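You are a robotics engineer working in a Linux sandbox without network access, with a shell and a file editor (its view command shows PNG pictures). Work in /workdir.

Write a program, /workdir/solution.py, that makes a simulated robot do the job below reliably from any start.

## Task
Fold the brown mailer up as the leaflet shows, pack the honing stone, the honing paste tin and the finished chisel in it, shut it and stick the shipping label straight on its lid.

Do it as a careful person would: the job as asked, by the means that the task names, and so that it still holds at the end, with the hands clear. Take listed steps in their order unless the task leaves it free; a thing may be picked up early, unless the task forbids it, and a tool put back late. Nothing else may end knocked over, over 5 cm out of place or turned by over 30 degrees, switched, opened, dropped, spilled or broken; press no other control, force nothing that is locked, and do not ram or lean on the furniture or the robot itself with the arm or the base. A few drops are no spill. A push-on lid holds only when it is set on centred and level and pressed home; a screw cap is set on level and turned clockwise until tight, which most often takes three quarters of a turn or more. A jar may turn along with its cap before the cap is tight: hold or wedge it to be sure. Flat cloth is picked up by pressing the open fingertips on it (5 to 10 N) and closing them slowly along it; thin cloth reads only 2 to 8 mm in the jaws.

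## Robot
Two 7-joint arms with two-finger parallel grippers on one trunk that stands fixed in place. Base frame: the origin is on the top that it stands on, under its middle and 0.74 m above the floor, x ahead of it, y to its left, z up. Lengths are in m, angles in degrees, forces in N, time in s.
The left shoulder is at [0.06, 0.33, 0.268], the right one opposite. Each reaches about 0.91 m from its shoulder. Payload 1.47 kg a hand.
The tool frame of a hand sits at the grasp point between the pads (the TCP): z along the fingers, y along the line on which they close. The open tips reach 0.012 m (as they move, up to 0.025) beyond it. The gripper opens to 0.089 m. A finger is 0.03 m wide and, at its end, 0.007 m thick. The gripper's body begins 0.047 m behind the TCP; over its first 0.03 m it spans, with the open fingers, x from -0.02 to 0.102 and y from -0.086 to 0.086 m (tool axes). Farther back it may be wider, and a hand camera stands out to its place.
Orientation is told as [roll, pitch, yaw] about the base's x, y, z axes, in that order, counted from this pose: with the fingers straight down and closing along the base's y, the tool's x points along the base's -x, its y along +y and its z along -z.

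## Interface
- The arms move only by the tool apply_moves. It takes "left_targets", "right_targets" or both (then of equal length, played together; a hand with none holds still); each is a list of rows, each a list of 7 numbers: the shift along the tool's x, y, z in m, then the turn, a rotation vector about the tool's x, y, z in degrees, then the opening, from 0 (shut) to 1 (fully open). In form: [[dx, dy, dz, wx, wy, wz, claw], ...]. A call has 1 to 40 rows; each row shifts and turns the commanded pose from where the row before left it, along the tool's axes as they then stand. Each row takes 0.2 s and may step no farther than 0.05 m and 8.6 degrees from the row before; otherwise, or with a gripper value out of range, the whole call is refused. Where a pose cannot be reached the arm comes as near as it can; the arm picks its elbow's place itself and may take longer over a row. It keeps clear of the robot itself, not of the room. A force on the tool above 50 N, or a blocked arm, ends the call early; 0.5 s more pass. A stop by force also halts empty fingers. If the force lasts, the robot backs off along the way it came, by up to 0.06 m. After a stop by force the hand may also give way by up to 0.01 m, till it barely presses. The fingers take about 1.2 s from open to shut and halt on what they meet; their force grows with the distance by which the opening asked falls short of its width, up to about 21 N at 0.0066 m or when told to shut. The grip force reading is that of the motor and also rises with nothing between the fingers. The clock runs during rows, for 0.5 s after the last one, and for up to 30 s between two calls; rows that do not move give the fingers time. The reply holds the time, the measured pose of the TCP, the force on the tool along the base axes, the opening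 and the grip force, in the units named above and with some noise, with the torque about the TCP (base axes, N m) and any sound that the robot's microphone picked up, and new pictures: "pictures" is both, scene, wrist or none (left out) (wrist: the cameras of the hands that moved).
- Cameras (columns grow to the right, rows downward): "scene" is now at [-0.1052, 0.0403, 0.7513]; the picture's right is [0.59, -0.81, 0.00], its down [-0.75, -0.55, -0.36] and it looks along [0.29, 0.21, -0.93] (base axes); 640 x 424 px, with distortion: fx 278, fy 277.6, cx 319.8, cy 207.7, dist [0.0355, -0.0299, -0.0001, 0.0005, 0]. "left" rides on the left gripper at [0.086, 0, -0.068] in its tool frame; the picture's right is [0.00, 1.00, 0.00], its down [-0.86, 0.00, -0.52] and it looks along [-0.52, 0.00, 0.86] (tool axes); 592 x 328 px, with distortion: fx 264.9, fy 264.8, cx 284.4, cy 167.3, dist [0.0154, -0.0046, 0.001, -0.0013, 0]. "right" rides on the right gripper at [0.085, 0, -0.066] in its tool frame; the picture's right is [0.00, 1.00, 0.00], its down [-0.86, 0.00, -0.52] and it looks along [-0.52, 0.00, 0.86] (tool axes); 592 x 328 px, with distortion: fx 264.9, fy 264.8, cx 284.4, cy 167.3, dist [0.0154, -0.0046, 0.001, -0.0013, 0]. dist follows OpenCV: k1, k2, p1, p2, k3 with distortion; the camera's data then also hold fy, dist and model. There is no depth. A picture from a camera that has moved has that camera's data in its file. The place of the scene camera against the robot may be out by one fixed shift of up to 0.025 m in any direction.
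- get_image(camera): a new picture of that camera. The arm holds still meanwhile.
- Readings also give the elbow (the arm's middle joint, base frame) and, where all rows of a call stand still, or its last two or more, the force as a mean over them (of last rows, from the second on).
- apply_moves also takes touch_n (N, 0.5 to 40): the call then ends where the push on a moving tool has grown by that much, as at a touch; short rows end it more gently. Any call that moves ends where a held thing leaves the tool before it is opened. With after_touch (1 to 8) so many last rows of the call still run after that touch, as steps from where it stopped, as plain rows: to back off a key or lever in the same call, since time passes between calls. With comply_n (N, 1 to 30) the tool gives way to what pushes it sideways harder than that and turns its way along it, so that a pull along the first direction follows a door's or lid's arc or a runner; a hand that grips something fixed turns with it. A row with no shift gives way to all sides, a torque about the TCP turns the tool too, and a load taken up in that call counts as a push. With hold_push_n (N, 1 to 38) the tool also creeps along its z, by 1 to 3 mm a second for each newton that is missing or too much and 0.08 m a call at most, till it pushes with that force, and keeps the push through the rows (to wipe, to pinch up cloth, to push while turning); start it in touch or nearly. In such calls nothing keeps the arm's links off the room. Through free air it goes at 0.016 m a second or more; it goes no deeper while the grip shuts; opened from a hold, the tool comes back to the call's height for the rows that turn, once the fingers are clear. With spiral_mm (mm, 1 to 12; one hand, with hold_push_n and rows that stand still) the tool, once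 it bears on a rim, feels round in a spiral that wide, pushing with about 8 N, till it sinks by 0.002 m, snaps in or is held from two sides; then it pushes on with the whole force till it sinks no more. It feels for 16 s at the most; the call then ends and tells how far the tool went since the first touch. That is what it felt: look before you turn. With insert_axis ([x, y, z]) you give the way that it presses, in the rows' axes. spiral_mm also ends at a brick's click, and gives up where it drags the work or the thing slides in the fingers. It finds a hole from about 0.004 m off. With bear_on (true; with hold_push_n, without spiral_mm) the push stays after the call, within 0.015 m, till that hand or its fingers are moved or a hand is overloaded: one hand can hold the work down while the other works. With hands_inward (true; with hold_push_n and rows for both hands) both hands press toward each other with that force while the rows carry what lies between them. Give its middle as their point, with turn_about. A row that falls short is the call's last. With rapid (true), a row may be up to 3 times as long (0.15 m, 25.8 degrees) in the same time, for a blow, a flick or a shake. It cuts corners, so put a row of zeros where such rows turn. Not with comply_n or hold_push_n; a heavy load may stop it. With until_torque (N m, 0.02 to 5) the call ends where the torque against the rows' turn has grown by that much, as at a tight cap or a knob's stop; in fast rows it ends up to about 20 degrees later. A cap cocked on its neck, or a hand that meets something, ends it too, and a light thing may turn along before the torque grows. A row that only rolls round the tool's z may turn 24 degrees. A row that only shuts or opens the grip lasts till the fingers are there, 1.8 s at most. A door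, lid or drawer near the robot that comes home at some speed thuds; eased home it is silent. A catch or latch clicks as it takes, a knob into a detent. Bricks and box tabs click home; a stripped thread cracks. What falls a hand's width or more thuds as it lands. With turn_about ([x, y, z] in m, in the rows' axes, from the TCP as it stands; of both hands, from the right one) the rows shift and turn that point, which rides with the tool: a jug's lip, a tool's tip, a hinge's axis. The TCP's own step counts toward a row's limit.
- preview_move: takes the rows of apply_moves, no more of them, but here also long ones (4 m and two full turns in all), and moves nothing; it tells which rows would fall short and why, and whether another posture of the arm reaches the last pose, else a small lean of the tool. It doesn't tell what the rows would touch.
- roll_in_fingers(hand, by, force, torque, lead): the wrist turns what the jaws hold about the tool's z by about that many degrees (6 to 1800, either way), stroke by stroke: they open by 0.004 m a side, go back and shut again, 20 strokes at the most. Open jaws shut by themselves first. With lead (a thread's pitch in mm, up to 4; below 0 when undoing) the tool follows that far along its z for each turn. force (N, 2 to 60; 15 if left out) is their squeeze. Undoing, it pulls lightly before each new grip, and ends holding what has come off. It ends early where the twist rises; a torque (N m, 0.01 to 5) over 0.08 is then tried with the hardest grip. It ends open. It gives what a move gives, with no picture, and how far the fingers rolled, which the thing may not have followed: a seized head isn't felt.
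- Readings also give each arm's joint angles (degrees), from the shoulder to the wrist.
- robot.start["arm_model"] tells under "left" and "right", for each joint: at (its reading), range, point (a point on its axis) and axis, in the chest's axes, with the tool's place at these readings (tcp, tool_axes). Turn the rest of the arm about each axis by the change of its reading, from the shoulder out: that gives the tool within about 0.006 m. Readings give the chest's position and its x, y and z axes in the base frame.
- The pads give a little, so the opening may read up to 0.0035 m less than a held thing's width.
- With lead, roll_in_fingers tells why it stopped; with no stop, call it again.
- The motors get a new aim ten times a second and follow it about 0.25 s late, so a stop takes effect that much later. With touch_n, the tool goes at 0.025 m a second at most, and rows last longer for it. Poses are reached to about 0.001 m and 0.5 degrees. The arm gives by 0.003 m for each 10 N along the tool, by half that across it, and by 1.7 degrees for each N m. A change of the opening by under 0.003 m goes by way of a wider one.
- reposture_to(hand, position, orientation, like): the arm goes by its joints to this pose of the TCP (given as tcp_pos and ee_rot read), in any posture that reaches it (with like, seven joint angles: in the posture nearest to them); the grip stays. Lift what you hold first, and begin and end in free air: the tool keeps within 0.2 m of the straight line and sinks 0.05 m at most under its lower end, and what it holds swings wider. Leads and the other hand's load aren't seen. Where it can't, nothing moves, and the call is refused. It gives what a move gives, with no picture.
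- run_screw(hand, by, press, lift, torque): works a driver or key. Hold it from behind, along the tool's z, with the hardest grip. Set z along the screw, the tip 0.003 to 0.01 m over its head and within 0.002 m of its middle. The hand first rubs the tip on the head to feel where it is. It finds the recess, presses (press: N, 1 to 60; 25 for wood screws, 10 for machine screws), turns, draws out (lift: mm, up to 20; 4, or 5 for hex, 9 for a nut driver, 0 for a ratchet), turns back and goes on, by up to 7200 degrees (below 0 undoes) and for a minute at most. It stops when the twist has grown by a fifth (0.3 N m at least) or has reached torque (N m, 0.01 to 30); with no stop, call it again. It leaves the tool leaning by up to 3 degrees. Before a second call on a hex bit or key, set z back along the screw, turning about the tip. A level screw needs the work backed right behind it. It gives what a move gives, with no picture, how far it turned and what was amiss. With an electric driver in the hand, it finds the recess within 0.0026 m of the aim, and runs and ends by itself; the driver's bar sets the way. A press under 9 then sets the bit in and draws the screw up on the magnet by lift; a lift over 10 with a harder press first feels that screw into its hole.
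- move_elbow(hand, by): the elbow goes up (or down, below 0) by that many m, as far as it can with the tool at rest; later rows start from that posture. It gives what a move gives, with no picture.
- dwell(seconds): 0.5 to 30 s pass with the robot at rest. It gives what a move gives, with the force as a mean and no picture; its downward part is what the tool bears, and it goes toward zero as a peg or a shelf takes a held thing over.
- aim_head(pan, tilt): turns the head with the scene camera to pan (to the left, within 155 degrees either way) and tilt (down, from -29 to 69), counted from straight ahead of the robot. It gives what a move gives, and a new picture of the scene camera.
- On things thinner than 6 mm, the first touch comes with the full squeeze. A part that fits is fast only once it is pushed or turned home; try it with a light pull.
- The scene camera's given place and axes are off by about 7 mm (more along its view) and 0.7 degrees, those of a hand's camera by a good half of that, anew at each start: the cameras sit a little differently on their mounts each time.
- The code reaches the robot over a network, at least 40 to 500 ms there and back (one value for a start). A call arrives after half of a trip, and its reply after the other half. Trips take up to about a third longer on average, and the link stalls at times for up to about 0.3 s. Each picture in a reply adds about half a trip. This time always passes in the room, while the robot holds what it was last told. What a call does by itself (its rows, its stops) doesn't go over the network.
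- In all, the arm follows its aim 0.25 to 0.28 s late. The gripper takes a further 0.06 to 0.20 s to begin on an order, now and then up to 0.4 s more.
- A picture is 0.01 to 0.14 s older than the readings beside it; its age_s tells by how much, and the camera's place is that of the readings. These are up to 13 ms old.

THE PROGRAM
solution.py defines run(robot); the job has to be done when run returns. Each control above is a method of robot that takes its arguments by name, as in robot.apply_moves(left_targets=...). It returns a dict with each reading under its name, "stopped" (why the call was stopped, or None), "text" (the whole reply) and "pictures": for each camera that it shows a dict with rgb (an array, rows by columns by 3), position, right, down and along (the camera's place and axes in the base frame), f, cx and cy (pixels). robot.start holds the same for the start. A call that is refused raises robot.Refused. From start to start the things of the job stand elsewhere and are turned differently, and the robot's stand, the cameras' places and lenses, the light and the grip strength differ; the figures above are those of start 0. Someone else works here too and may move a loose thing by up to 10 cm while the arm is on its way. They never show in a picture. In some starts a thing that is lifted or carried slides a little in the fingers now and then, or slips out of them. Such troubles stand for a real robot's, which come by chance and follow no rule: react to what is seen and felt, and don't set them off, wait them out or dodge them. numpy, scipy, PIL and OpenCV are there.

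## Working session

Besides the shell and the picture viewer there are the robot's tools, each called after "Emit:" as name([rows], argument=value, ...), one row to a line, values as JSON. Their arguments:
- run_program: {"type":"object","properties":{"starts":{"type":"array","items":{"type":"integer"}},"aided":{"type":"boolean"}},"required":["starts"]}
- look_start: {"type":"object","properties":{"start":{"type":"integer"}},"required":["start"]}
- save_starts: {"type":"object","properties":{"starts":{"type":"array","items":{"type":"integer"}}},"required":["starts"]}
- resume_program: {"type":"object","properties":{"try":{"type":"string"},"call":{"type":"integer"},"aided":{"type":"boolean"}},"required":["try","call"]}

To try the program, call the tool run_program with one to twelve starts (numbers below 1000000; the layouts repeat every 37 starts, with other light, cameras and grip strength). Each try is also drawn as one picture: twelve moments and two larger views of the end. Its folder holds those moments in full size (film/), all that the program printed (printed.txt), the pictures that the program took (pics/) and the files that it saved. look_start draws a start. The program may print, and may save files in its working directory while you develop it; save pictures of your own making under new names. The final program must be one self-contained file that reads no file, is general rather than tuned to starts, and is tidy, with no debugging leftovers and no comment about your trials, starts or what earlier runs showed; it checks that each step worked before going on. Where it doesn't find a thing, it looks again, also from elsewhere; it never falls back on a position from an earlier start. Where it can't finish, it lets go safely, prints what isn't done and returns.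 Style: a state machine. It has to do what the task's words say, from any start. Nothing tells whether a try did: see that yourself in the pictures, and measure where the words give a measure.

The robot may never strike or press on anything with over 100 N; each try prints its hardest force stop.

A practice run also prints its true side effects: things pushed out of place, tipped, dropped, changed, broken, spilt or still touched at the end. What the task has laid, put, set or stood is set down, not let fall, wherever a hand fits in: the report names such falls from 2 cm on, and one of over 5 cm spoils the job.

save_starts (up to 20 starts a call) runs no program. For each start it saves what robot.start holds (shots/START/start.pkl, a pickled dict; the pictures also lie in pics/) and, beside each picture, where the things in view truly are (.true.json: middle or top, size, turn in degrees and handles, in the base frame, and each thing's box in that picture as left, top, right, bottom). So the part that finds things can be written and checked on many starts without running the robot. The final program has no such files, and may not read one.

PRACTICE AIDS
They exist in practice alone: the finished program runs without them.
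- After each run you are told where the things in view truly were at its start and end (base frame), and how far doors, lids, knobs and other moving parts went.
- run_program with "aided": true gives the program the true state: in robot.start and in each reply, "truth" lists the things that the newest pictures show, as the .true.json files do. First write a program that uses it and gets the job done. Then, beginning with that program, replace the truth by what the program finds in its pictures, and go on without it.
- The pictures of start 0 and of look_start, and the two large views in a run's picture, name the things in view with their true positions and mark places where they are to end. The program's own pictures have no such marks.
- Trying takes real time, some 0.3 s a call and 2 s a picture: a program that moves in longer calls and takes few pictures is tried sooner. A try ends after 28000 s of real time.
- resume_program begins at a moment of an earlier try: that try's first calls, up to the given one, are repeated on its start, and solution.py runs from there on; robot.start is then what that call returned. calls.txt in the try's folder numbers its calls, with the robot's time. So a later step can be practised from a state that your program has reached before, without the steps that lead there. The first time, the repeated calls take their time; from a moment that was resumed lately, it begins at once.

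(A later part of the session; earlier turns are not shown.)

Emit:
run_program(starts=[0,5,8,19,12,26], aided=true)

```text
start 0: the program ran to its end; ended at 1092 s after 532 calls; force stops 0; side effects: none; picture: runs/069_start0/film.png
truly, at the start (base frame, m): brown mailer middle [0.282, 0.136, 0.002], turned 109.0 degrees; honing stone middle [0.139, -0.143, 0.009], turned 106.0 degrees; brown mailer inside top [0.278, 0.135, 0.003], turned 109.0 degrees; honing paste tin middle [0.318, -0.183, 0.009], turned 69.0 degrees; finished chisel middle [0.225, -0.176, 0.01], turned -77.0 degrees; shipping label middle [0.156, 0.494, 0.075], turned 85.0 degrees; brown mailer left front ear middle [0.411, 0.041, 0.002], turned to -0.0 degrees (shut 90.0, open 0.0); brown mailer left inner wall middle [0.35, -0.061, 0.002], turned to 0.0 degrees (shut 90.0, open 0.0); brown mailer left wall top middle [0.338, -0.029, 0.002], turned to 0.0 degrees (shut 90.0, open 0.0); brown mailer left outer wall middle [0.327, 0.004, 0.002], turned to 0.0 degrees (shut 90.0, open 0.0); brown mailer right front ear middle [0.325, 0.291, 0.002], turned to -0.0 degrees (shut 90.0, open 0.0); brown mailer front wall middle [0.369, 0.167, 0.002], turned to 0.0 degrees (shut 90.0, open 0.0); brown mailer right outer wall middle [0.236, 0.269, 0.002], turned to 0.0 degrees (shut 90.0, open 0.0); brown mailer left back ear middle [0.238, -0.019, 0.002], turned to 0.0 degrees (shut 90.0, open 0.0); brown mailer right wall top middle [0.225, 0.302, 0.002], turned to 0.0 degrees (shut 90.0, open 0.0); brown mailer right inner wall middle [0.214, 0.334, 0.002], turned to 0.0 degrees (shut 90.0, open 0.0)
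truly, at the end (base frame, m): shipping label middle [0.358, 0.186, 0.064], turned 91.0 degrees; brown mailer left wall top middle [0.362, 0.056, 0.065], turned to 83.6 degrees (shut 90.0, open 0.0); brown mailer right wall top middle [0.358, 0.266, 0.065], turned to 84.0 degrees (shut 90.0, open 0.0); brown mailer left lid wing middle [0.358, 0.064, 0.039], turned to 89.1 degrees (shut 90.0, open 0.0); brown mailer right lid wing middle [0.355, 0.258, 0.039], turned to 89.1 degrees (shut 90.0, open 0.0); brown mailer left outer wall middle [0.362, 0.052, 0.033], turned to 89.6 degrees (shut 90.0, open 0.0); brown mailer left inner wall middle [0.362, 0.06, 0.034], turned to 95.7 degrees (shut 90.0, open 0.0); brown mailer right outer wall middle [0.358, 0.269, 0.033], turned to 89.6 degrees (shut 90.0, open 0.0); brown mailer right inner wall middle [0.358, 0.262, 0.034], turned to 95.3 degrees (shut 90.0, open 0.0); brown mailer lid middle [0.356, 0.161, 0.062], turned to 94.1 degrees (shut 90.0, open 0.0); brown mailer front wall middle [0.421, 0.162, 0.033], turned to 90.9 degrees (shut 90.0, open 0.0); brown mailer tuck flap middle [0.417, 0.162, 0.032], turned to 85.2 degrees (shut 90.0, open 0.0); brown mailer back wall middle [0.297, 0.16, 0.033], turned to 88.1 degrees (shut 90.0, open 0.0)
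truly, parts that move: brown mailer left front ear turns from 90 (shut) to 0 (open) degrees: -0 at the start, -74.5 to 166.3 on the way, 89.6 at the end; brown mailer left inner wall turns from 90 (shut) to 0 (open) degrees: 0 at the start, 0 to 109.1 on the way, 95.7 at the end; brown mailer left wall top turns from 90 (shut) to 0 (open) degrees: 0 at the start, -0.7 to 93.4 on the way, 83.6 at the end; brown mailer left outer wall turns from 90 (shut) to 0 (open) degrees: 0 at the start, -0.1 to 90.5 on the way, 89.6 at the end; brown mailer right front ear turns from 90 (shut) to 0 (open) degrees: -0 at the start, -74.5 to 165.1 on the way, 89.6 at the end; brown mailer front wall turns from 90 (shut) to 0 (open) degrees: 0 at the start, 0 to 162.9 on the way, 90.9 at the end; brown mailer right outer wall turns from 90 (shut) to 0 (open) degrees: 0 at the start, 0 to 90.4 on the way, 89.6 at the end; brown mailer left back ear turns from 90 (shut) to 0 (open) degrees: 0 at the start, -2.7 to 171.4 on the way, 89.8 at the end
calls 532 cpu 220

start 5: the program ran to its end; ended at 1140 s after 555 calls; force stops 3, the hardest at 50 N; side effects: pk label is still touched; picture: runs/069_start5/film.png
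truly, at the start (base frame, m): brown mailer middle [0.226, -0.161, 0.002], turned 110.0 degrees; honing stone middle [0.206, -0.632, 0.009], turned -112.0 degrees; brown mailer inside top [0.222, -0.162, 0.003], turned 110.0 degrees; honing paste tin middle [0.342, -0.624, 0.009], turned 112.0 degrees; finished chisel middle [0.246, -0.446, 0.01], turned -24.0 degrees; shipping label middle [0.131, 0.128, 0.075], turned 80.0 degrees; brown mailer front wall middle [0.313, -0.129, 0.002], turned to 0.0 degrees (shut 90.0, open 0.0); brown mailer right front ear middle [0.266, -0.005, 0.002], turned to -0.0 degrees (shut 90.0, open 0.0); maple dowel middle [0.187, -0.972, 0.033], turned 90.0 degrees; brown mailer left front ear middle [0.358, -0.253, 0.002], turned to -0.0 degrees (shut 90.0, open 0.0); brown mailer right outer wall middle [0.177, -0.03, 0.002], turned to 0.0 degrees (shut 90.0, open 0.0); brown mailer right wall top middle [0.165, 0.003, 0.002], turned to 0.0 degrees (shut 90.0, open 0.0); maple dowel middle [0.187, -1.014, 0.033], turned 90.0 degrees; brown mailer right inner wall middle [0.153, 0.035, 0.002], turned to 0.0 degrees (shut 90.0, open 0.0); dowel rack middle [0.187, -1.035, 0.011], turned 90.0 degrees; maple dowel middle [0.187, -1.056, 0.033], turned 90.0 degrees
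truly, at the end (base frame, m): shipping label middle [0.425, -0.05, 0.267], turned 52.0 degrees; brown mailer right wall top middle [0.362, -0.057, 0.065], turned to 80.6 degrees (shut 90.0, open 0.0); brown mailer left wall top middle [0.355, -0.267, 0.065], turned to 82.9 degrees (shut 90.0, open 0.0); brown mailer right lid wing middle [0.359, -0.065, 0.039], turned to 90.1 degrees (shut 90.0, open 0.0); brown mailer left lid wing middle [0.352, -0.259, 0.039], turned to 89.1 degrees (shut 90.0, open 0.0); brown mailer right outer wall middle [0.362, -0.054, 0.033], turned to 89.6 degrees (shut 90.0, open 0.0); brown mailer right inner wall middle [0.362, -0.061, 0.035], turned to 98.6 degrees (shut 90.0, open 0.0); brown mailer left outer wall middle [0.355, -0.271, 0.033], turned to 89.6 degrees (shut 90.0, open 0.0); brown mailer left inner wall middle [0.355, -0.263, 0.034], turned to 96.4 degrees (shut 90.0, open 0.0); brown mailer lid middle [0.355, -0.162, 0.062], turned to 93.5 degrees (shut 90.0, open 0.0); brown mailer front wall middle [0.42, -0.164, 0.033], turned to 90.8 degrees (shut 90.0, open 0.0); brown mailer tuck flap middle [0.416, -0.164, 0.032], turned to 85.8 degrees (shut 90.0, open 0.0); brown mailer back wall middle [0.296, -0.16, 0.033], turned to 88.7 degrees (shut 90.0, open 0.0)
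truly, parts that move: brown mailer front wall turns from 90 (shut) to 0 (open) degrees: 0 at the start, 0 to 162.7 on the way, 90.8 at the end; brown mailer right front ear turns from 90 (shut) to 0 (open) degrees: -0 at the start, -74 to 165.7 on the way, 89.6 at the end; brown mailer left front ear turns from 90 (shut) to 0 (open) degrees: -0 at the start, -74 to 165.3 on the way, 89.6 at the end; brown mailer right outer wall turns from 90 (shut) to 0 (open) degrees: 0 at the start, -0.1 to 90.5 on the way, 89.6 at the end; brown mailer right wall top turns from 90 (shut) to 0 (open) degrees: 0 at the start, -0.6 to 91.7 on the way, 80.6 at the end; brown mailer right inner wall turns from 90 (shut) to 0 (open) degrees: 0 at the start, 0 to 108.9 on the way, 98.6 at the end; brown mailer left inner wall turns from 90 (shut) to 0 (open) degrees: 0 at the start, 0 to 108.8 on the way, 96.4 at the end; brown mailer left wall top turns from 90 (shut) to 0 (open) degrees: 0 at the start, 0 to 94.4 on the way, 82.9 at the end
calls 555 cpu 228 trouble: a move ended early: stopped in row 4 (left hand): the force o | trouble: a move ended early: stopped in row 4 (left hand): the force o | trouble: a move ended early: stopped in row 4 (left hand): the force o | trouble: the finished chisel could not be taken up | trouble: no free way was found for the left hand | trouble: no free way was found for the left hand | trouble: no free way was f

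start 8: the program ran to its end; ended at 702 s after 383 calls; force stops 1, the hardest at 50 N; side effects: none; picture: runs/069_start8/film.png
truly, at the start (base frame, m): brown mailer middle [0.231, 0.17, 0.002], turned 118.0 degrees; honing stone middle [0.13, -0.204, 0.009], turned 6.0 degrees; brown mailer inside top [0.227, 0.168, 0.003], turned 118.0 degrees; honing paste tin middle [0.28, -0.258, 0.009], turned 125.0 degrees; finished chisel middle [0.196, -0.118, 0.01], turned 174.0 degrees; brown mailer right front ear middle [0.248, 0.33, 0.002], turned to -0.0 degrees (shut 90.0, open 0.0); brown mailer front wall middle [0.312, 0.214, 0.002], turned to 0.0 degrees (shut 90.0, open 0.0); brown mailer left inner wall middle [0.331, -0.014, 0.002], turned to 0.0 degrees (shut 90.0, open 0.0); brown mailer left wall top middle [0.314, 0.016, 0.002], turned to 0.0 degrees (shut 90.0, open 0.0); brown mailer left outer wall middle [0.298, 0.047, 0.002], turned to 0.0 degrees (shut 90.0, open 0.0); brown mailer right outer wall middle [0.164, 0.293, 0.002], turned to 0.0 degrees (shut 90.0, open 0.0); brown mailer left front ear middle [0.375, 0.097, 0.002], turned to -0.0 degrees (shut 90.0, open 0.0); brown mailer left back ear middle [0.213, 0.01, 0.002], turned to 0.0 degrees (shut 90.0, open 0.0); brown mailer left lid wing middle [0.125, -0.024, 0.002], turned to 0.0 degrees (shut 90.0, open 0.0); brown mailer right back ear middle [0.087, 0.242, 0.002], turned to 0.0 degrees (shut 90.0, open 0.0); brown mailer back wall middle [0.149, 0.125, 0.002], turned to -0.0 degrees (shut 90.0, open 0.0)
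truly, at the end (base frame, m): brown mailer middle [0.329, 0.163, 0.002], turned 93.0 degrees; honing stone middle [0.13, -0.204, 0.009], turned 6.0 degrees; brown mailer inside top [0.325, 0.162, 0.003], turned 93.0 degrees; honing paste tin middle [0.28, -0.258, 0.009], turned 125.0 degrees; finished chisel middle [0.196, -0.118, 0.01], turned 174.0 degrees; shipping label middle [0.085, 0.523, 0.075], turned 109.0 degrees; brown mailer right inner wall middle [0.323, 0.289, 0.084], turned to 12.1 degrees (shut 90.0, open 0.0); brown mailer right lid wing middle [0.241, 0.258, 0.124], turned to 84.4 degrees (shut 90.0, open 0.0); brown mailer right wall top middle [0.322, 0.308, 0.055], turned to 58.1 degrees (shut 90.0, open 0.0); brown mailer left lid wing middle [0.229, 0.037, 0.117], turned to 1.0 degrees (shut 90.0, open 0.0); brown mailer left front ear middle [0.37, 0.058, 0.034], turned to 87.2 degrees (shut 90.0, open 0.0); brown mailer right front ear middle [0.361, 0.268, 0.034], turned to 92.7 degrees (shut 90.0, open 0.0); brown mailer tuck flap middle [0.198, 0.157, 0.2], turned to 0.4 degrees (shut 90.0, open 0.0); brown mailer right outer wall middle [0.323, 0.29, 0.027], turned to 52.8 degrees (shut 90.0, open 0.0); brown mailer left back ear middle [0.285, 0.055, 0.04], turned to 89.8 degrees (shut 90.0, open 0.0); brown mailer right back ear middle [0.275, 0.267, 0.04], turned to 86.5 degrees (shut 90.0, open 0.0)
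truly, parts that move: brown mailer right front ear turns from 90 (shut) to 0 (open) degrees: -0 at the start, -60.3 to 165.3 on the way, 92.7 at the end; brown mailer front wall turns from 90 (shut) to 0 (open) degrees: 0 at the start, 0 to 159.5 on the way, 85.5 at the end; brown mailer left inner wall turns from 90 (shut) to 0 (open) degrees: 0 at the start, 0 to 0.9 on the way, 0.4 at the end; brown mailer left wall top turns from 90 (shut) to 0 (open) degrees: 0 at the start, -0.9 to 0.9 on the way, 0.4 at the end; brown mailer left outer wall turns from 90 (shut) to 0 (open) degrees: 0 at the start, -0.1 to 9.6 on the way, 0.2 at the end; brown mailer right outer wall turns from 90 (shut) to 0 (open) degrees: 0 at the start, 0 to 94 on the way, 52.8 at the end; brown mailer left front ear turns from 90 (shut) to 0 (open) degrees: -0 at the start, -60.3 to 167.7 on the way, 87.2 at the end; brown mailer left back ear turns from 90 (shut) to 0 (open) degrees: 0 at the start, -3.4 to 171.2 on the way, 89.8 at the end
calls 383 cpu 227 trouble: the mailer has moved under the holding hand | trouble: the tabs of a side did not reach their slots | trouble: a move ended early: stopped in row 5 (left hand): the force o | trouble: a side would not roll in | trouble: a side would not roll in | gave up at the step: fold_ears 1 | not done: folding the mailer up | not done: packing the honing stone | not done: packing the honing paste tin

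start 19: the program ran to its end; ended at 1098 s after 687 calls; force stops 0; side effects: none; picture: runs/069_start19/film.png
truly, at the start (base frame, m): brown mailer middle [0.282, -0.25, 0.002], turned 87.0 degrees; honing stone middle [0.137, -0.692, 0.009], turned 142.0 degrees; brown mailer inside top [0.278, -0.25, 0.003], turned 87.0 degrees; honing paste tin middle [0.302, -0.718, 0.009], turned -114.0 degrees; finished chisel middle [0.215, -0.505, 0.01], turned 156.0 degrees; shipping label middle [0.21, 0.183, 0.075], turned 121.0 degrees; brown mailer right front ear middle [0.38, -0.122, 0.002], turned to -0.0 degrees (shut 90.0, open 0.0); brown mailer right inner wall middle [0.292, -0.041, 0.002], turned to 0.0 degrees (shut 90.0, open 0.0); brown mailer right wall top middle [0.29, -0.075, 0.002], turned to 0.0 degrees (shut 90.0, open 0.0); brown mailer right outer wall middle [0.289, -0.11, 0.002], turned to 0.0 degrees (shut 90.0, open 0.0); brown mailer right back ear middle [0.197, -0.113, 0.002], turned to 0.0 degrees (shut 90.0, open 0.0); brown mailer front wall middle [0.374, -0.254, 0.002], turned to 0.0 degrees (shut 90.0, open 0.0); maple dowel middle [0.137, -1.022, 0.033], turned 90.0 degrees; label feeder middle [0.182, 0.166, 0.038], turned 121.0 degrees; brown mailer back wall middle [0.189, -0.245, 0.002], turned to -0.0 degrees (shut 90.0, open 0.0); maple dowel middle [0.137, -1.064, 0.033], turned 90.0 degrees
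truly, at the end (base frame, m): brown mailer middle [0.31, -0.16, 0.002], turned 90.0 degrees; honing stone middle [0.267, -0.206, 0.012], turned 90.0 degrees; brown mailer inside top [0.306, -0.16, 0.003], turned 90.0 degrees; honing paste tin middle [0.281, -0.127, 0.012], turned -114.0 degrees; finished chisel middle [0.263, -0.538, 0.01], turned 180.0 degrees; shipping label middle [0.21, 0.183, 0.075], turned 121.0 degrees; brown mailer right lid wing middle [0.236, -0.06, 0.129], turned to 83.7 degrees (shut 90.0, open 0.0); brown mailer left lid wing middle [0.235, -0.259, 0.129], turned to 85.9 degrees (shut 90.0, open 0.0); brown mailer right wall top middle [0.311, -0.055, 0.065], turned to 81.1 degrees (shut 90.0, open 0.0); brown mailer left wall top middle [0.31, -0.266, 0.065], turned to 81.5 degrees (shut 90.0, open 0.0); brown mailer tuck flap middle [0.199, -0.16, 0.197], turned to 49.3 degrees (shut 90.0, open 0.0); brown mailer right outer wall middle [0.311, -0.052, 0.033], turned to 89.6 degrees (shut 90.0, open 0.0); brown mailer right inner wall middle [0.311, -0.059, 0.035], turned to 98.2 degrees (shut 90.0, open 0.0); brown mailer left outer wall middle [0.31, -0.269, 0.033], turned to 89.6 degrees (shut 90.0, open 0.0); brown mailer left inner wall middle [0.31, -0.262, 0.035], turned to 97.8 degrees (shut 90.0, open 0.0); brown mailer right back ear middle [0.273, -0.055, 0.035], turned to 89.8 degrees (shut 90.0, open 0.0)
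truly, parts that move: brown mailer right front ear turns from 90 (shut) to 0 (open) degrees: -0 at the start, -62.3 to 166.7 on the way, 89.6 at the end; brown mailer right inner wall turns from 90 (shut) to 0 (open) degrees: 0 at the start, 0 to 108.9 on the way, 98.2 at the end; brown mailer right wall top turns from 90 (shut) to 0 (open) degrees: 0 at the start, -0.6 to 91.2 on the way, 81.1 at the end; brown mailer right outer wall turns from 90 (shut) to 0 (open) degrees: 0 at the start, 0 to 90.5 on the way, 89.6 at the end; brown mailer right back ear turns from 90 (shut) to 0 (open) degrees: 0 at the start, -3.1 to 166 on the way, 89.8 at the end; brown mailer front wall turns from 90 (shut) to 0 (open) degrees: 0 at the start, 0 to 160 on the way, 89.9 at the end; brown mailer back wall turns from 90 (shut) to 0 (open) degrees: -0 at the start, -1.2 to 137.8 on the way, 83.8 at the end; brown mailer left inner wall turns from 90 (shut) to 0 (open) degrees: 0 at the start, 0 to 109.6 on the way, 97.8 at the end
calls 687 cpu 264 trouble: the finished chisel could not be taken up | trouble: the finished chisel could not be taken up | trouble: the finished chisel could not be taken up | trouble: the finished chisel could not be taken up | gave up at the step: pack finished chisel | not done: packing the finished chisel | not done: shutting the lid | not done: sticking the label on

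start 12: the program ran to its end; ended at 718 s after 325 calls; force stops 0; side effects: none; picture: runs/069_start12/film.png
truly, at the start (base frame, m): brown mailer middle [0.27, 0.108, 0.002], turned 91.0 degrees; honing stone middle [0.118, -0.136, 0.009], turned -94.0 degrees; brown mailer inside top [0.266, 0.108, 0.003], turned 91.0 degrees; honing paste tin middle [0.273, -0.35, 0.009], turned -53.0 degrees; finished chisel middle [0.355, -0.15, 0.01], turned -85.0 degrees; shipping label middle [0.258, 0.521, 0.075], turned 118.0 degrees; brown mailer right front ear middle [0.359, 0.242, 0.002], turned to -0.0 degrees (shut 90.0, open 0.0); brown mailer right outer wall middle [0.268, 0.248, 0.002], turned to 0.0 degrees (shut 90.0, open 0.0); brown mailer front wall middle [0.363, 0.11, 0.002], turned to 0.0 degrees (shut 90.0, open 0.0); brown mailer right wall top middle [0.267, 0.283, 0.002], turned to 0.0 degrees (shut 90.0, open 0.0); brown mailer right inner wall middle [0.266, 0.317, 0.002], turned to 0.0 degrees (shut 90.0, open 0.0); brown mailer left inner wall middle [0.273, -0.101, 0.002], turned to 0.0 degrees (shut 90.0, open 0.0); brown mailer right back ear middle [0.176, 0.239, 0.002], turned to 0.0 degrees (shut 90.0, open 0.0); brown mailer left front ear middle [0.364, -0.023, 0.002], turned to -0.0 degrees (shut 90.0, open 0.0); brown mailer left wall top middle [0.273, -0.067, 0.002], turned to 0.0 degrees (shut 90.0, open 0.0); brown mailer left outer wall middle [0.272, -0.032, 0.002], turned to 0.0 degrees (shut 90.0, open 0.0)
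truly, at the end (base frame, m): brown mailer middle [0.39, 0.081, 0.002], turned 91.0 degrees; honing stone middle [0.118, -0.136, 0.009], turned -94.0 degrees; brown mailer inside top [0.386, 0.081, 0.003], turned 91.0 degrees; honing paste tin middle [0.273, -0.35, 0.009], turned -53.0 degrees; finished chisel middle [0.385, 0.502, 0.01], turned 90.0 degrees; shipping label middle [0.258, 0.521, 0.075], turned 118.0 degrees; brown mailer right lid wing middle [0.344, 0.173, 0.125], turned to 101.1 degrees (shut 90.0, open 0.0); brown mailer left lid wing middle [0.326, -0.041, 0.125], turned to 0.9 degrees (shut 90.0, open 0.0); brown mailer tuck flap middle [0.324, 0.08, 0.212], turned to 0.7 degrees (shut 90.0, open 0.0); brown mailer right inner wall middle [0.388, 0.187, 0.065], turned to 15.0 degrees (shut 90.0, open 0.0); brown mailer right wall top middle [0.387, 0.22, 0.056], turned to 93.8 degrees (shut 90.0, open 0.0); brown mailer left front ear middle [0.426, -0.025, 0.031], turned to 86.1 degrees (shut 90.0, open 0.0); brown mailer right front ear middle [0.421, 0.187, 0.031], turned to 89.7 degrees (shut 90.0, open 0.0); brown mailer lid middle [0.323, 0.08, 0.124], turned to 6.0 degrees (shut 90.0, open 0.0); brown mailer right outer wall middle [0.387, 0.207, 0.028], turned to 57.4 degrees (shut 90.0, open 0.0); brown mailer left back ear middle [0.356, -0.025, 0.034], turned to 88.5 degrees (shut 90.0, open 0.0)
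truly, parts that move: brown mailer right front ear turns from 90 (shut) to 0 (open) degrees: -0 at the start, -73.3 to 165.1 on the way, 89.7 at the end; brown mailer right outer wall turns from 90 (shut) to 0 (open) degrees: 0 at the start, 0 to 91.4 on the way, 57.4 at the end; brown mailer front wall turns from 90 (shut) to 0 (open) degrees: 0 at the start, 0 to 162.6 on the way, 91.7 at the end; brown mailer right wall top turns from 90 (shut) to 0 (open) degrees: 0 at the start, 0 to 95.8 on the way, 93.8 at the end; brown mailer right inner wall turns from 90 (shut) to 0 (open) degrees: 0 at the start, 0 to 21.2 on the way, 15 at the end; brown mailer left inner wall turns from 90 (shut) to 0 (open) degrees: 0 at the start, 0 to 0.6 on the way, 0.4 at the end; brown mailer right back ear turns from 90 (shut) to 0 (open) degrees: 0 at the start, -1 to 160.3 on the way, 84.6 at the end; brown mailer left front ear turns from 90 (shut) to 0 (open) degrees: -0 at the start, -73.3 to 163.7 on the way, 86.1 at the end
/workdir/src/bb_vision.py:202: RuntimeWarning: divide by zero encountered in divide
  return tuple(part[open_view] for part in (seen, across[seen], span * parts[best] / scale, quality, np.hypot(0.6 / scale, 0.0007)))
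/workdir/src/bb_vision.py:255: RuntimeWarning: invalid value encountered in multiply
  slopes.T @ (weights * off) + (first - values) / doubt ** 2)
calls 325 cpu 171 trouble: a side would not roll in | trouble: a side would not roll in | gave up at the step: fold_ears 1 | not done: folding the mailer up | not done: packing the honing stone | not done: packing the honing paste tin | not done: packing the finished chisel | not done: shutting the lid | not done: sticking the label on

start 26: the program ran to its end; ended at 537 s after 291 calls; force stops 1, the hardest at 52 N; side effects: pk box flap is still touched; picture: runs/069_start26/film.png
truly, at the start (base frame, m): brown mailer middle [0.213, 0.115, 0.002], turned 98.0 degrees; honing stone middle [0.262, -0.186, 0.009], turned 57.0 degrees; brown mailer inside top [0.209, 0.114, 0.003], turned 98.0 degrees; honing paste tin middle [0.274, -0.064, 0.012], turned 23.0 degrees; finished chisel middle [0.03, -0.206, 0.01], turned -34.0 degrees; shipping label middle [0.15, 0.555, 0.075], turned 111.0 degrees; brown mailer left front ear middle [0.321, -0.004, 0.002], turned to 0.0 degrees (shut 90.0, open 0.0); brown mailer front wall middle [0.305, 0.127, 0.002], turned to 0.0 degrees (shut 90.0, open 0.0); brown mailer left wall top middle [0.236, -0.059, 0.002], turned to 0.0 degrees (shut 90.0, open 0.0); brown mailer left outer wall middle [0.231, -0.024, 0.002], turned to -0.0 degrees (shut 90.0, open 0.0); brown mailer left inner wall middle [0.24, -0.093, 0.002], turned to 0.0 degrees (shut 90.0, open 0.0); brown mailer right front ear middle [0.286, 0.258, 0.002], turned to -0.0 degrees (shut 90.0, open 0.0); brown mailer left back ear middle [0.139, -0.029, 0.002], turned to 0.0 degrees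 (shut 90.0, open 0.0); brown mailer right inner wall middle [0.185, 0.322, 0.002], turned to 0.0 degrees (shut 90.0, open 0.0); brown mailer right wall top middle [0.19, 0.288, 0.002], turned to 0.0 degrees (shut 90.0, open 0.0); brown mailer right outer wall middle [0.194, 0.253, 0.002], turned to 0.0 degrees (shut 90.0, open 0.0)
truly, at the end (base frame, m): brown mailer middle [0.295, 0.118, 0.013], turned 93.0 degrees; honing stone middle [0.285, -0.253, 0.009], turned 90.0 degrees; brown mailer inside top [0.291, 0.118, 0.014], turned 93.0 degrees; honing paste tin middle [0.26, 0.597, 0.009], turned 16.0 degrees; finished chisel middle [0.03, -0.206, 0.01], turned -34.0 degrees; shipping label middle [0.15, 0.555, 0.075], turned 111.0 degrees; brown mailer left front ear middle [0.389, -0.005, 0.045], turned to -32.9 degrees (shut 90.0, open 0.0); brown mailer right front ear middle [0.377, 0.25, 0.045], turned to -33.3 degrees (shut 90.0, open 0.0); brown mailer front wall middle [0.37, 0.122, 0.053], turned to 51.0 degrees (shut 90.0, open 0.0); brown mailer left wall top middle [0.303, -0.056, 0.013], turned to -0.5 degrees (shut 90.0, open 0.0); brown mailer left outer wall middle [0.302, -0.021, 0.013], turned to -0.0 degrees (shut 90.0, open 0.0); brown mailer left inner wall middle [0.305, -0.091, 0.013], turned to 0.3 degrees (shut 90.0, open 0.0); brown mailer right wall top middle [0.287, 0.293, 0.015], turned to 0.5 degrees (shut 90.0, open 0.0); brown mailer right outer wall middle [0.289, 0.258, 0.014], turned to 1.0 degrees (shut 90.0, open 0.0); brown mailer right inner wall middle [0.285, 0.327, 0.016], turned to 0.3 degrees (shut 90.0, open 0.0); brown mailer left back ear middle [0.212, -0.018, 0.009], turned to 0.9 degrees (shut 90.0, open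 0.0)
truly, parts that move: brown mailer left front ear turns from 90 (shut) to 0 (open) degrees: 0 at the start, -64.8 to 0 on the way, -32.9 at the end; brown mailer front wall turns from 90 (shut) to 0 (open) degrees: 0 at the start, 0 to 160.9 on the way, 51 at the end; brown mailer left wall top turns from 90 (shut) to 0 (open) degrees: 0 at the start, -0.7 to 0 on the way, -0.5 at the end; brown mailer left outer wall turns from 90 (shut) to 0 (open) degrees: -0 at the start, -0.4 to 2.6 on the way, -0 at the end; brown mailer left inner wall turns from 90 (shut) to 0 (open) degrees: 0 at the start, 0 to 0.8 on the way, 0.3 at the end; brown mailer right front ear turns from 90 (shut) to 0 (open) degrees: -0 at the start, -64.8 to -0 on the way, -33.3 at the end; brown mailer left back ear turns from 90 (shut) to 0 (open) degrees: 0 at the start, 0 to 1.7 on the way, 0.9 at the end; brown mailer right inner wall turns from 90 (shut) to 0 (open) degrees: 0 at the start, -0.1 to 0.4 on the way, 0.3 at the end
calls 291 cpu 184 trouble: a move ended early: out of reach | trouble: a move ended early: stopped in row 5 (left hand): the force o | gave up at the step: start_back_wall | not done: folding the mailer up | not done: packing the honing stone | not done: packing the honing paste tin | not done: packing the finished chisel | not done: shutting the lid | not done: sticking the label on
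```

```bash
cd /workdir; ls; wc -l src/*.py; cat dev.py
```

```text
__pycache__
dev.py
kin.py
lib0.py
lib1.py
pdata.py
pics
runs
shots
solution.py
src
start0
state
tools
v
   144 src/a_core.py
   139 src/ab_arm.py
   280 src/ac_rig.py
   125 src/b_mailer.py
   349 src/bb_vision.py
    87 src/bc_things.py
   184 src/c_paths.py
    95 src/d_handling.py
   249 src/e_fold.py
   168 src/f_room.py
   235 src/g_pack.py
   116 src/h_label.py
   149 src/i_seeing.py
   117 src/k_job.py
  2437 total
"""dev harness: loads src/*.py into one namespace, adds logging + truth"""
import sys, glob, time, pickle, os
for f in sorted(glob.glob('/workdir/src/*.py')): exec(compile(open(f).read(),f,'exec'),globals())
np.set_printoptions(precision=4,suppress=True,linewidth=220)
TRUTH={};REC=[]
class Spy:
    def __init__(s,robot):
        s._r=robot;REC.append(('start',{},{a:b for a,b in robot.start.items() if a not in('pictures','truth','text')}));s.start=robot.start;s.Refused=robot.Refused;s.n=0;s.take(robot.start);s.quiet=False
    def take(s,rep):
        for t in rep.get('truth') or []: TRUTH[t['name'].replace('brown mailer ','')]=t
    def __getattr__(s,name):
        f=getattr(s._r,name)
        def g(**k):
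            s.n+=1;rep=f(**k);s.take(rep);REC.append((name,k,{a:b for a,b in rep.items() if a not in('pictures','truth','text')}));pickle.dump(REC,open('rec.pkl','wb'))
            fr=sys._getframe(1);names=[]
            while fr:
                if fr.f_code.co_name not in('call','play','together','move','shift','run','<lambda>','<module>','g') and ('/workdir' in fr.f_code.co_filename or 'solution' in fr.f_code.co_filename): names.append(f'{fr.f_code.co_name}:{fr.f_lineno}')
                fr=fr.f_back
            hs=[h for h in HANDS if h+'_targets' in k or k.get('hand')==h or np.linalg.norm(rep.get(h+'_wrist_force',0))>2.5]
            extra=[l for l in rep['text'].split('\n') if not l.startswith(('left_','right_','time_s','chest','head','left joints','right joints','truth'))]
            ex=' | '.join(extra).replace("the force on the tool changed by as much as was asked; the commanded pose now lies on the row's line, as far along as the tool got",'touch')[:230]
            o=f"#{s.n} {rep.get('time_s',0):.0f}s {'<'.join(names[:2])} {name if name!='apply_moves' else ''}"
            for h in hs: o+=f" {h[0]}{np.round(np.array(rep[h+'_tcp_pos'])*1e3,1)} F={rep[h+'_wrist_force']} w={rep[h+'_gripper_width']*1e3:.1f}"+(f" T={rep[h+'_ft_torque']} q={np.round(rep[h+'_joint angles']).astype(int)}" if VERB[0] else '')+(f" ELBOW{rep[h+'_elbow'][2]:.2f}" if rep[h+'_elbow'][2]<0.3 else '')
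            if rep.get('truth'):
                T=rep['truth'];o+=' '+str({SHORT(t['name']):t['now'] for t in T if 'now' in t and abs(t['now'])>0.9})+str([(t['centre'],t['yaw'],t['tilt']) for t in T if t['name']=='brown mailer'])
            print(o,ex);return rep
        return g
VERB=[0]
def SHORT(n): return n.replace('brown mailer ','').replace('right ','+').replace('left ','-').replace(' wall','')
def log(): sys.stdout=open('log.txt','w',buffering=1)
def true_box():
    t=TRUTH['brown mailer'];R=turn(UP,t['yaw']-90);return vec(t['centre'][0],t['centre'][1],0),R[:,0],R[:,1]
def start_no(): return int(os.getcwd().split('start')[-1].split('_')[0].split('/')[0])
def ang(n): return TRUTH[n]['now']
TNAME={'front':'front wall','back':'back wall','lid':'lid','tuck':'tuck flap'}
for _s,_n in((1,'right'),(-1,'left')):
    for _k,_v in(('front ear','front ear'),('back ear','back ear'),('outer','outer wall'),('top','wall top'),('inner','inner wall'),('wing','lid wing')): TNAME[_k,_s]=_n+' '+_v
def true_mailer(things,old=None):
    T={t['name'].replace('brown mailer ',''):t for t in things}
    b=T.get('brown mailer')
    folds=dict(old.folds) if old else {}
    for k,v in TNAME.items():
        if v in T: folds[k]=T[v]['now']
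    if b is None and old is None: return None
    x0=[*b['centre'][:2],b['yaw']-90] if b else [*old.centre[:2],old.facing]
    def res(p):
        m=Mailer(p[:2],p[2],folds);o=[(p[0]-x0[0])*(1 if b else .01),(p[1]-x0[1])*(1 if b else .01),(p[2]-x0[2])*(.001 if b else 1e-5)]
        for k,v in TNAME.items():
            if v in T:
                R,sh=m.frame(PANELS[k][0]);out=R@PANELS[k][2];d=vec(*T[v]['pivot'])-(R@PANELS[k][1]+sh)
                if PANELS[k][0]=='base' or k[0] in('top','inner'): o+=list(d[:2])
                else: ax=np.cross(out,R[:,2]);o+=list((d-ax*(d@ax))[:2]*0.5)
        return o
    p=optimize.least_squares(res,x0,x_scale=[.001,.001,.3]).x
    return Mailer(p[:2],p[2],folds)
EDGE=[.405,.432,.48,.489,.426,.399,.372,.48,.354,.474,.489,.387,.435,.48,.381,.372,.435,.354,.399,.351,.411,.387,.381,.489,.432,.375,.36,.432,.369,.423,.441,.429,.351,.471,.432,.408,.42]
YMIN=[.72-.005*v for v in (226,255,277,213,232,305,305,228,242,274,265,262,226,305,305,228,305,232,270,320,300,320,230,305,305,305,232,262,222,305,262,222,305,228,228,262,228)]
def table_of(n): n%=37;return vec(EDGE[n],YMIN[n]+.01,YMIN[n]+1.2)
def item_of(t): return Item(t['name'],(t['centre'][0],t['centre'][1],max(0,t['centre'][2]-SIZES[t['name']][2]/2-.0005)),t['yaw'])
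class Saving:
    def begin(s,name):
        n=s.rig.robot.n+getattr(s,'n0',0);print('STEP',name,'after call',n)
        d={k:v for k,v in s.__dict__.items() if k not in('rig',)};d['_rig']=(s.rig.aim,s.rig.grip,s.rig.loaded,s.rig.load,{k:v for k,v in s.rig.reply.items() if k!='pictures'})
        d['tries']={**s.tries,name:s.tries[name]-1};d['n0']=n
        try: os.makedirs('states',exist_ok=True);pickle.dump(d,open(f'states/{n}.pkl','wb'))
        except Exception as e: print('nosave',e)
    @classmethod
    def load(c,robot,run,n):
        s=c.__new__(c);d=pickle.load(open(f'/workdir/runs/{run}/states/{n}.pkl','rb'));rg=d.pop('_rig');robot.start={**rg[4],**robot.start}
        s.__dict__.update(d);s.rig=Rig(robot);s.rig.edge=s.table[0] if s.table is not None else .5;s.rig.aim,s.rig.grip,s.rig.loaded,s.rig.load=rg[:4]
        if s.box: s.note_obstacles()
        return s
def sn(n): return n if isinstance(n,str) else ('+' if n[1]>0 else '-')+''.join(w[0] for w in n[0].split())
def diff(box,true,lim=3):
    d=true.local(box.centre)*1e3
    return f'({d[0]:4.1f},{d[1]:4.1f},{box.facing-true.facing:4.1f}) '+' '.join(f'{sn(n)}:{box.folds[n]:.0f}/{true.folds[n]:.0f}' for n in NAMES[1:] if abs(box.folds[n]-true.folds[n])>lim)
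class Checked(Saving,Job):
    """the real program; logs how far what it sees is from the truth, if there is any"""
    note=('survey',);things=()
    def snap(s,*names):
        P=[];s.things=[];s.group=getattr(s,'group',0)+1
        for c in names:
            P+=Job.snap(s,c);th=s.rig.reply.get('truth') or [];s.things+=th
            SHOTS.append((s.rig.robot.n,c,{k:v for k,v in s.rig.reply.items() if k not in('pictures','truth','text')},th,s.note,s.group))
        pickle.dump(SHOTS,open('shots.pkl','wb'));return P
    def look(s,expected=None):
        s.note=('look',s.box.centre,s.box.facing,s.box.folds,expected,dict(s.busy),dict(s.settled));t=time.process_time()
        try: return Job.look(s,expected)
        finally:
            print('LOOK',s.group,f'{time.process_time()-t:.1f}s',diff(s.box,true_mailer(s.things,s.box),4) if s.things else np.r_[s.box.centre[:2],s.box.facing],{sn(n):round(s.box.folds[n]) for n in expected or {}});s.note=('other',)
    def spot(s,name,pictures,doubtful=False):
        old=s.items.get(name);ok=Job.spot(s,name,pictures,doubtful);t={t['name']:t for t in s.things}.get('shipping label' if name=='feeder' else name)
        if not doubtful or s.items.get(name) is not old:
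            c,f=s.feeder if name=='feeder' and ok else (s.items[name].centre,s.items[name].facing) if name in s.items else (s.box.at(*s.packed[name]),0) if name in s.packed else (vec(0,0,0),0)
            print('SPOT',s.group,name,ok,'doubtful'*doubtful,'packed'*(name in s.packed),c.round(3),round(f),t and ('err',((c-t['centre'])*1e3).round(0),round(wrap(f-t['yaw']+90*(name=='feeder'),180)),t['tilt']))
        return ok
    def slip(s,name,hand,place,rotation,pictures):
        r=Job.slip(s,name,hand,place,rotation,pictures);t={t['name']:t for t in s.things}.get('shipping label' if name=='label' else name);p,R=s.rig.pose(hand)
        print('SLIP',s.group,name,(r[0]*1e3).round(1),round(r[1],1),r[2],t and ('true',(((t['centre']-p)@R-place-(name!='label')*rotation@vec(0,0,t['size'][2]/2))*1e3).round(1),t['tilt'],t['yaw']));return r
    def spot_laid_label(s):
        ok=Job.spot_laid_label(s);t={t['name']:t for t in s.things}.get('shipping label')
        print('LABEL',ok,(s.box.local(s.label[0])*1e3).round(0),round(s.label[1]-s.box.facing,1),t and ('true',(s.box.local(vec(*t['centre']))*1e3).round(0),round(t['yaw']-90-s.box.facing),t['tilt'],t['foot_top_z']));return ok
    def plan_places(s):
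        pickle.dump({k:c.__dict__ for k,c in s.cameras.items()},open('cams.pkl','wb'));print('TABLE',s.table,diff(s.box,true_mailer(s.things,s.box)) if s.things else '')
        pickle.dump((s.box.centre,s.box.facing,s.table,s.feeder,{k:(v.centre,v.facing) for k,v in s.items.items()}),open('layout.pkl','wb'))
        t=time.process_time();Job.plan_places(s);print('PLAN',round(time.process_time()-t,1),s.front_side,s.base_lean,s.label_side,plan_text(s))
    def attempt(s,action,*a):
        def act(*a):
            try: action(*a)
            except Failed:
                import traceback;print('WHERE',[f'{f.name}:{f.lineno}' for f in traceback.extract_tb(sys.exc_info()[2])][1:],getattr(s.rig,'why',''));s.rig.why='';raise
        return Job.attempt(s,act,*a)
    def run(s):
        try: Job.run(s)
        finally:
            L=open('log.txt').read().split('\n');sys.__stdout__.write(f"calls {s.rig.robot.n} cpu {time.process_time():.0f} "+' | '.join(l[:70] for l in L if l.startswith(('trouble','not done','gave up')))[:400]+'\n')
SHOTS=[]
def plan_text(s): return ' '.join(f"{k[:2] if isinstance(k,str) else k[0][0]}({v[0].centre[0]:.2f},{v[0].centre[1]:.2f},{v[0].facing:.0f},s{v[1]},{s.costs[k]:.2f})" for k,v in s.places.items())
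for _c in (Mailer,Item,Rig,Arm,Camera): _c.__module__='dev'
```

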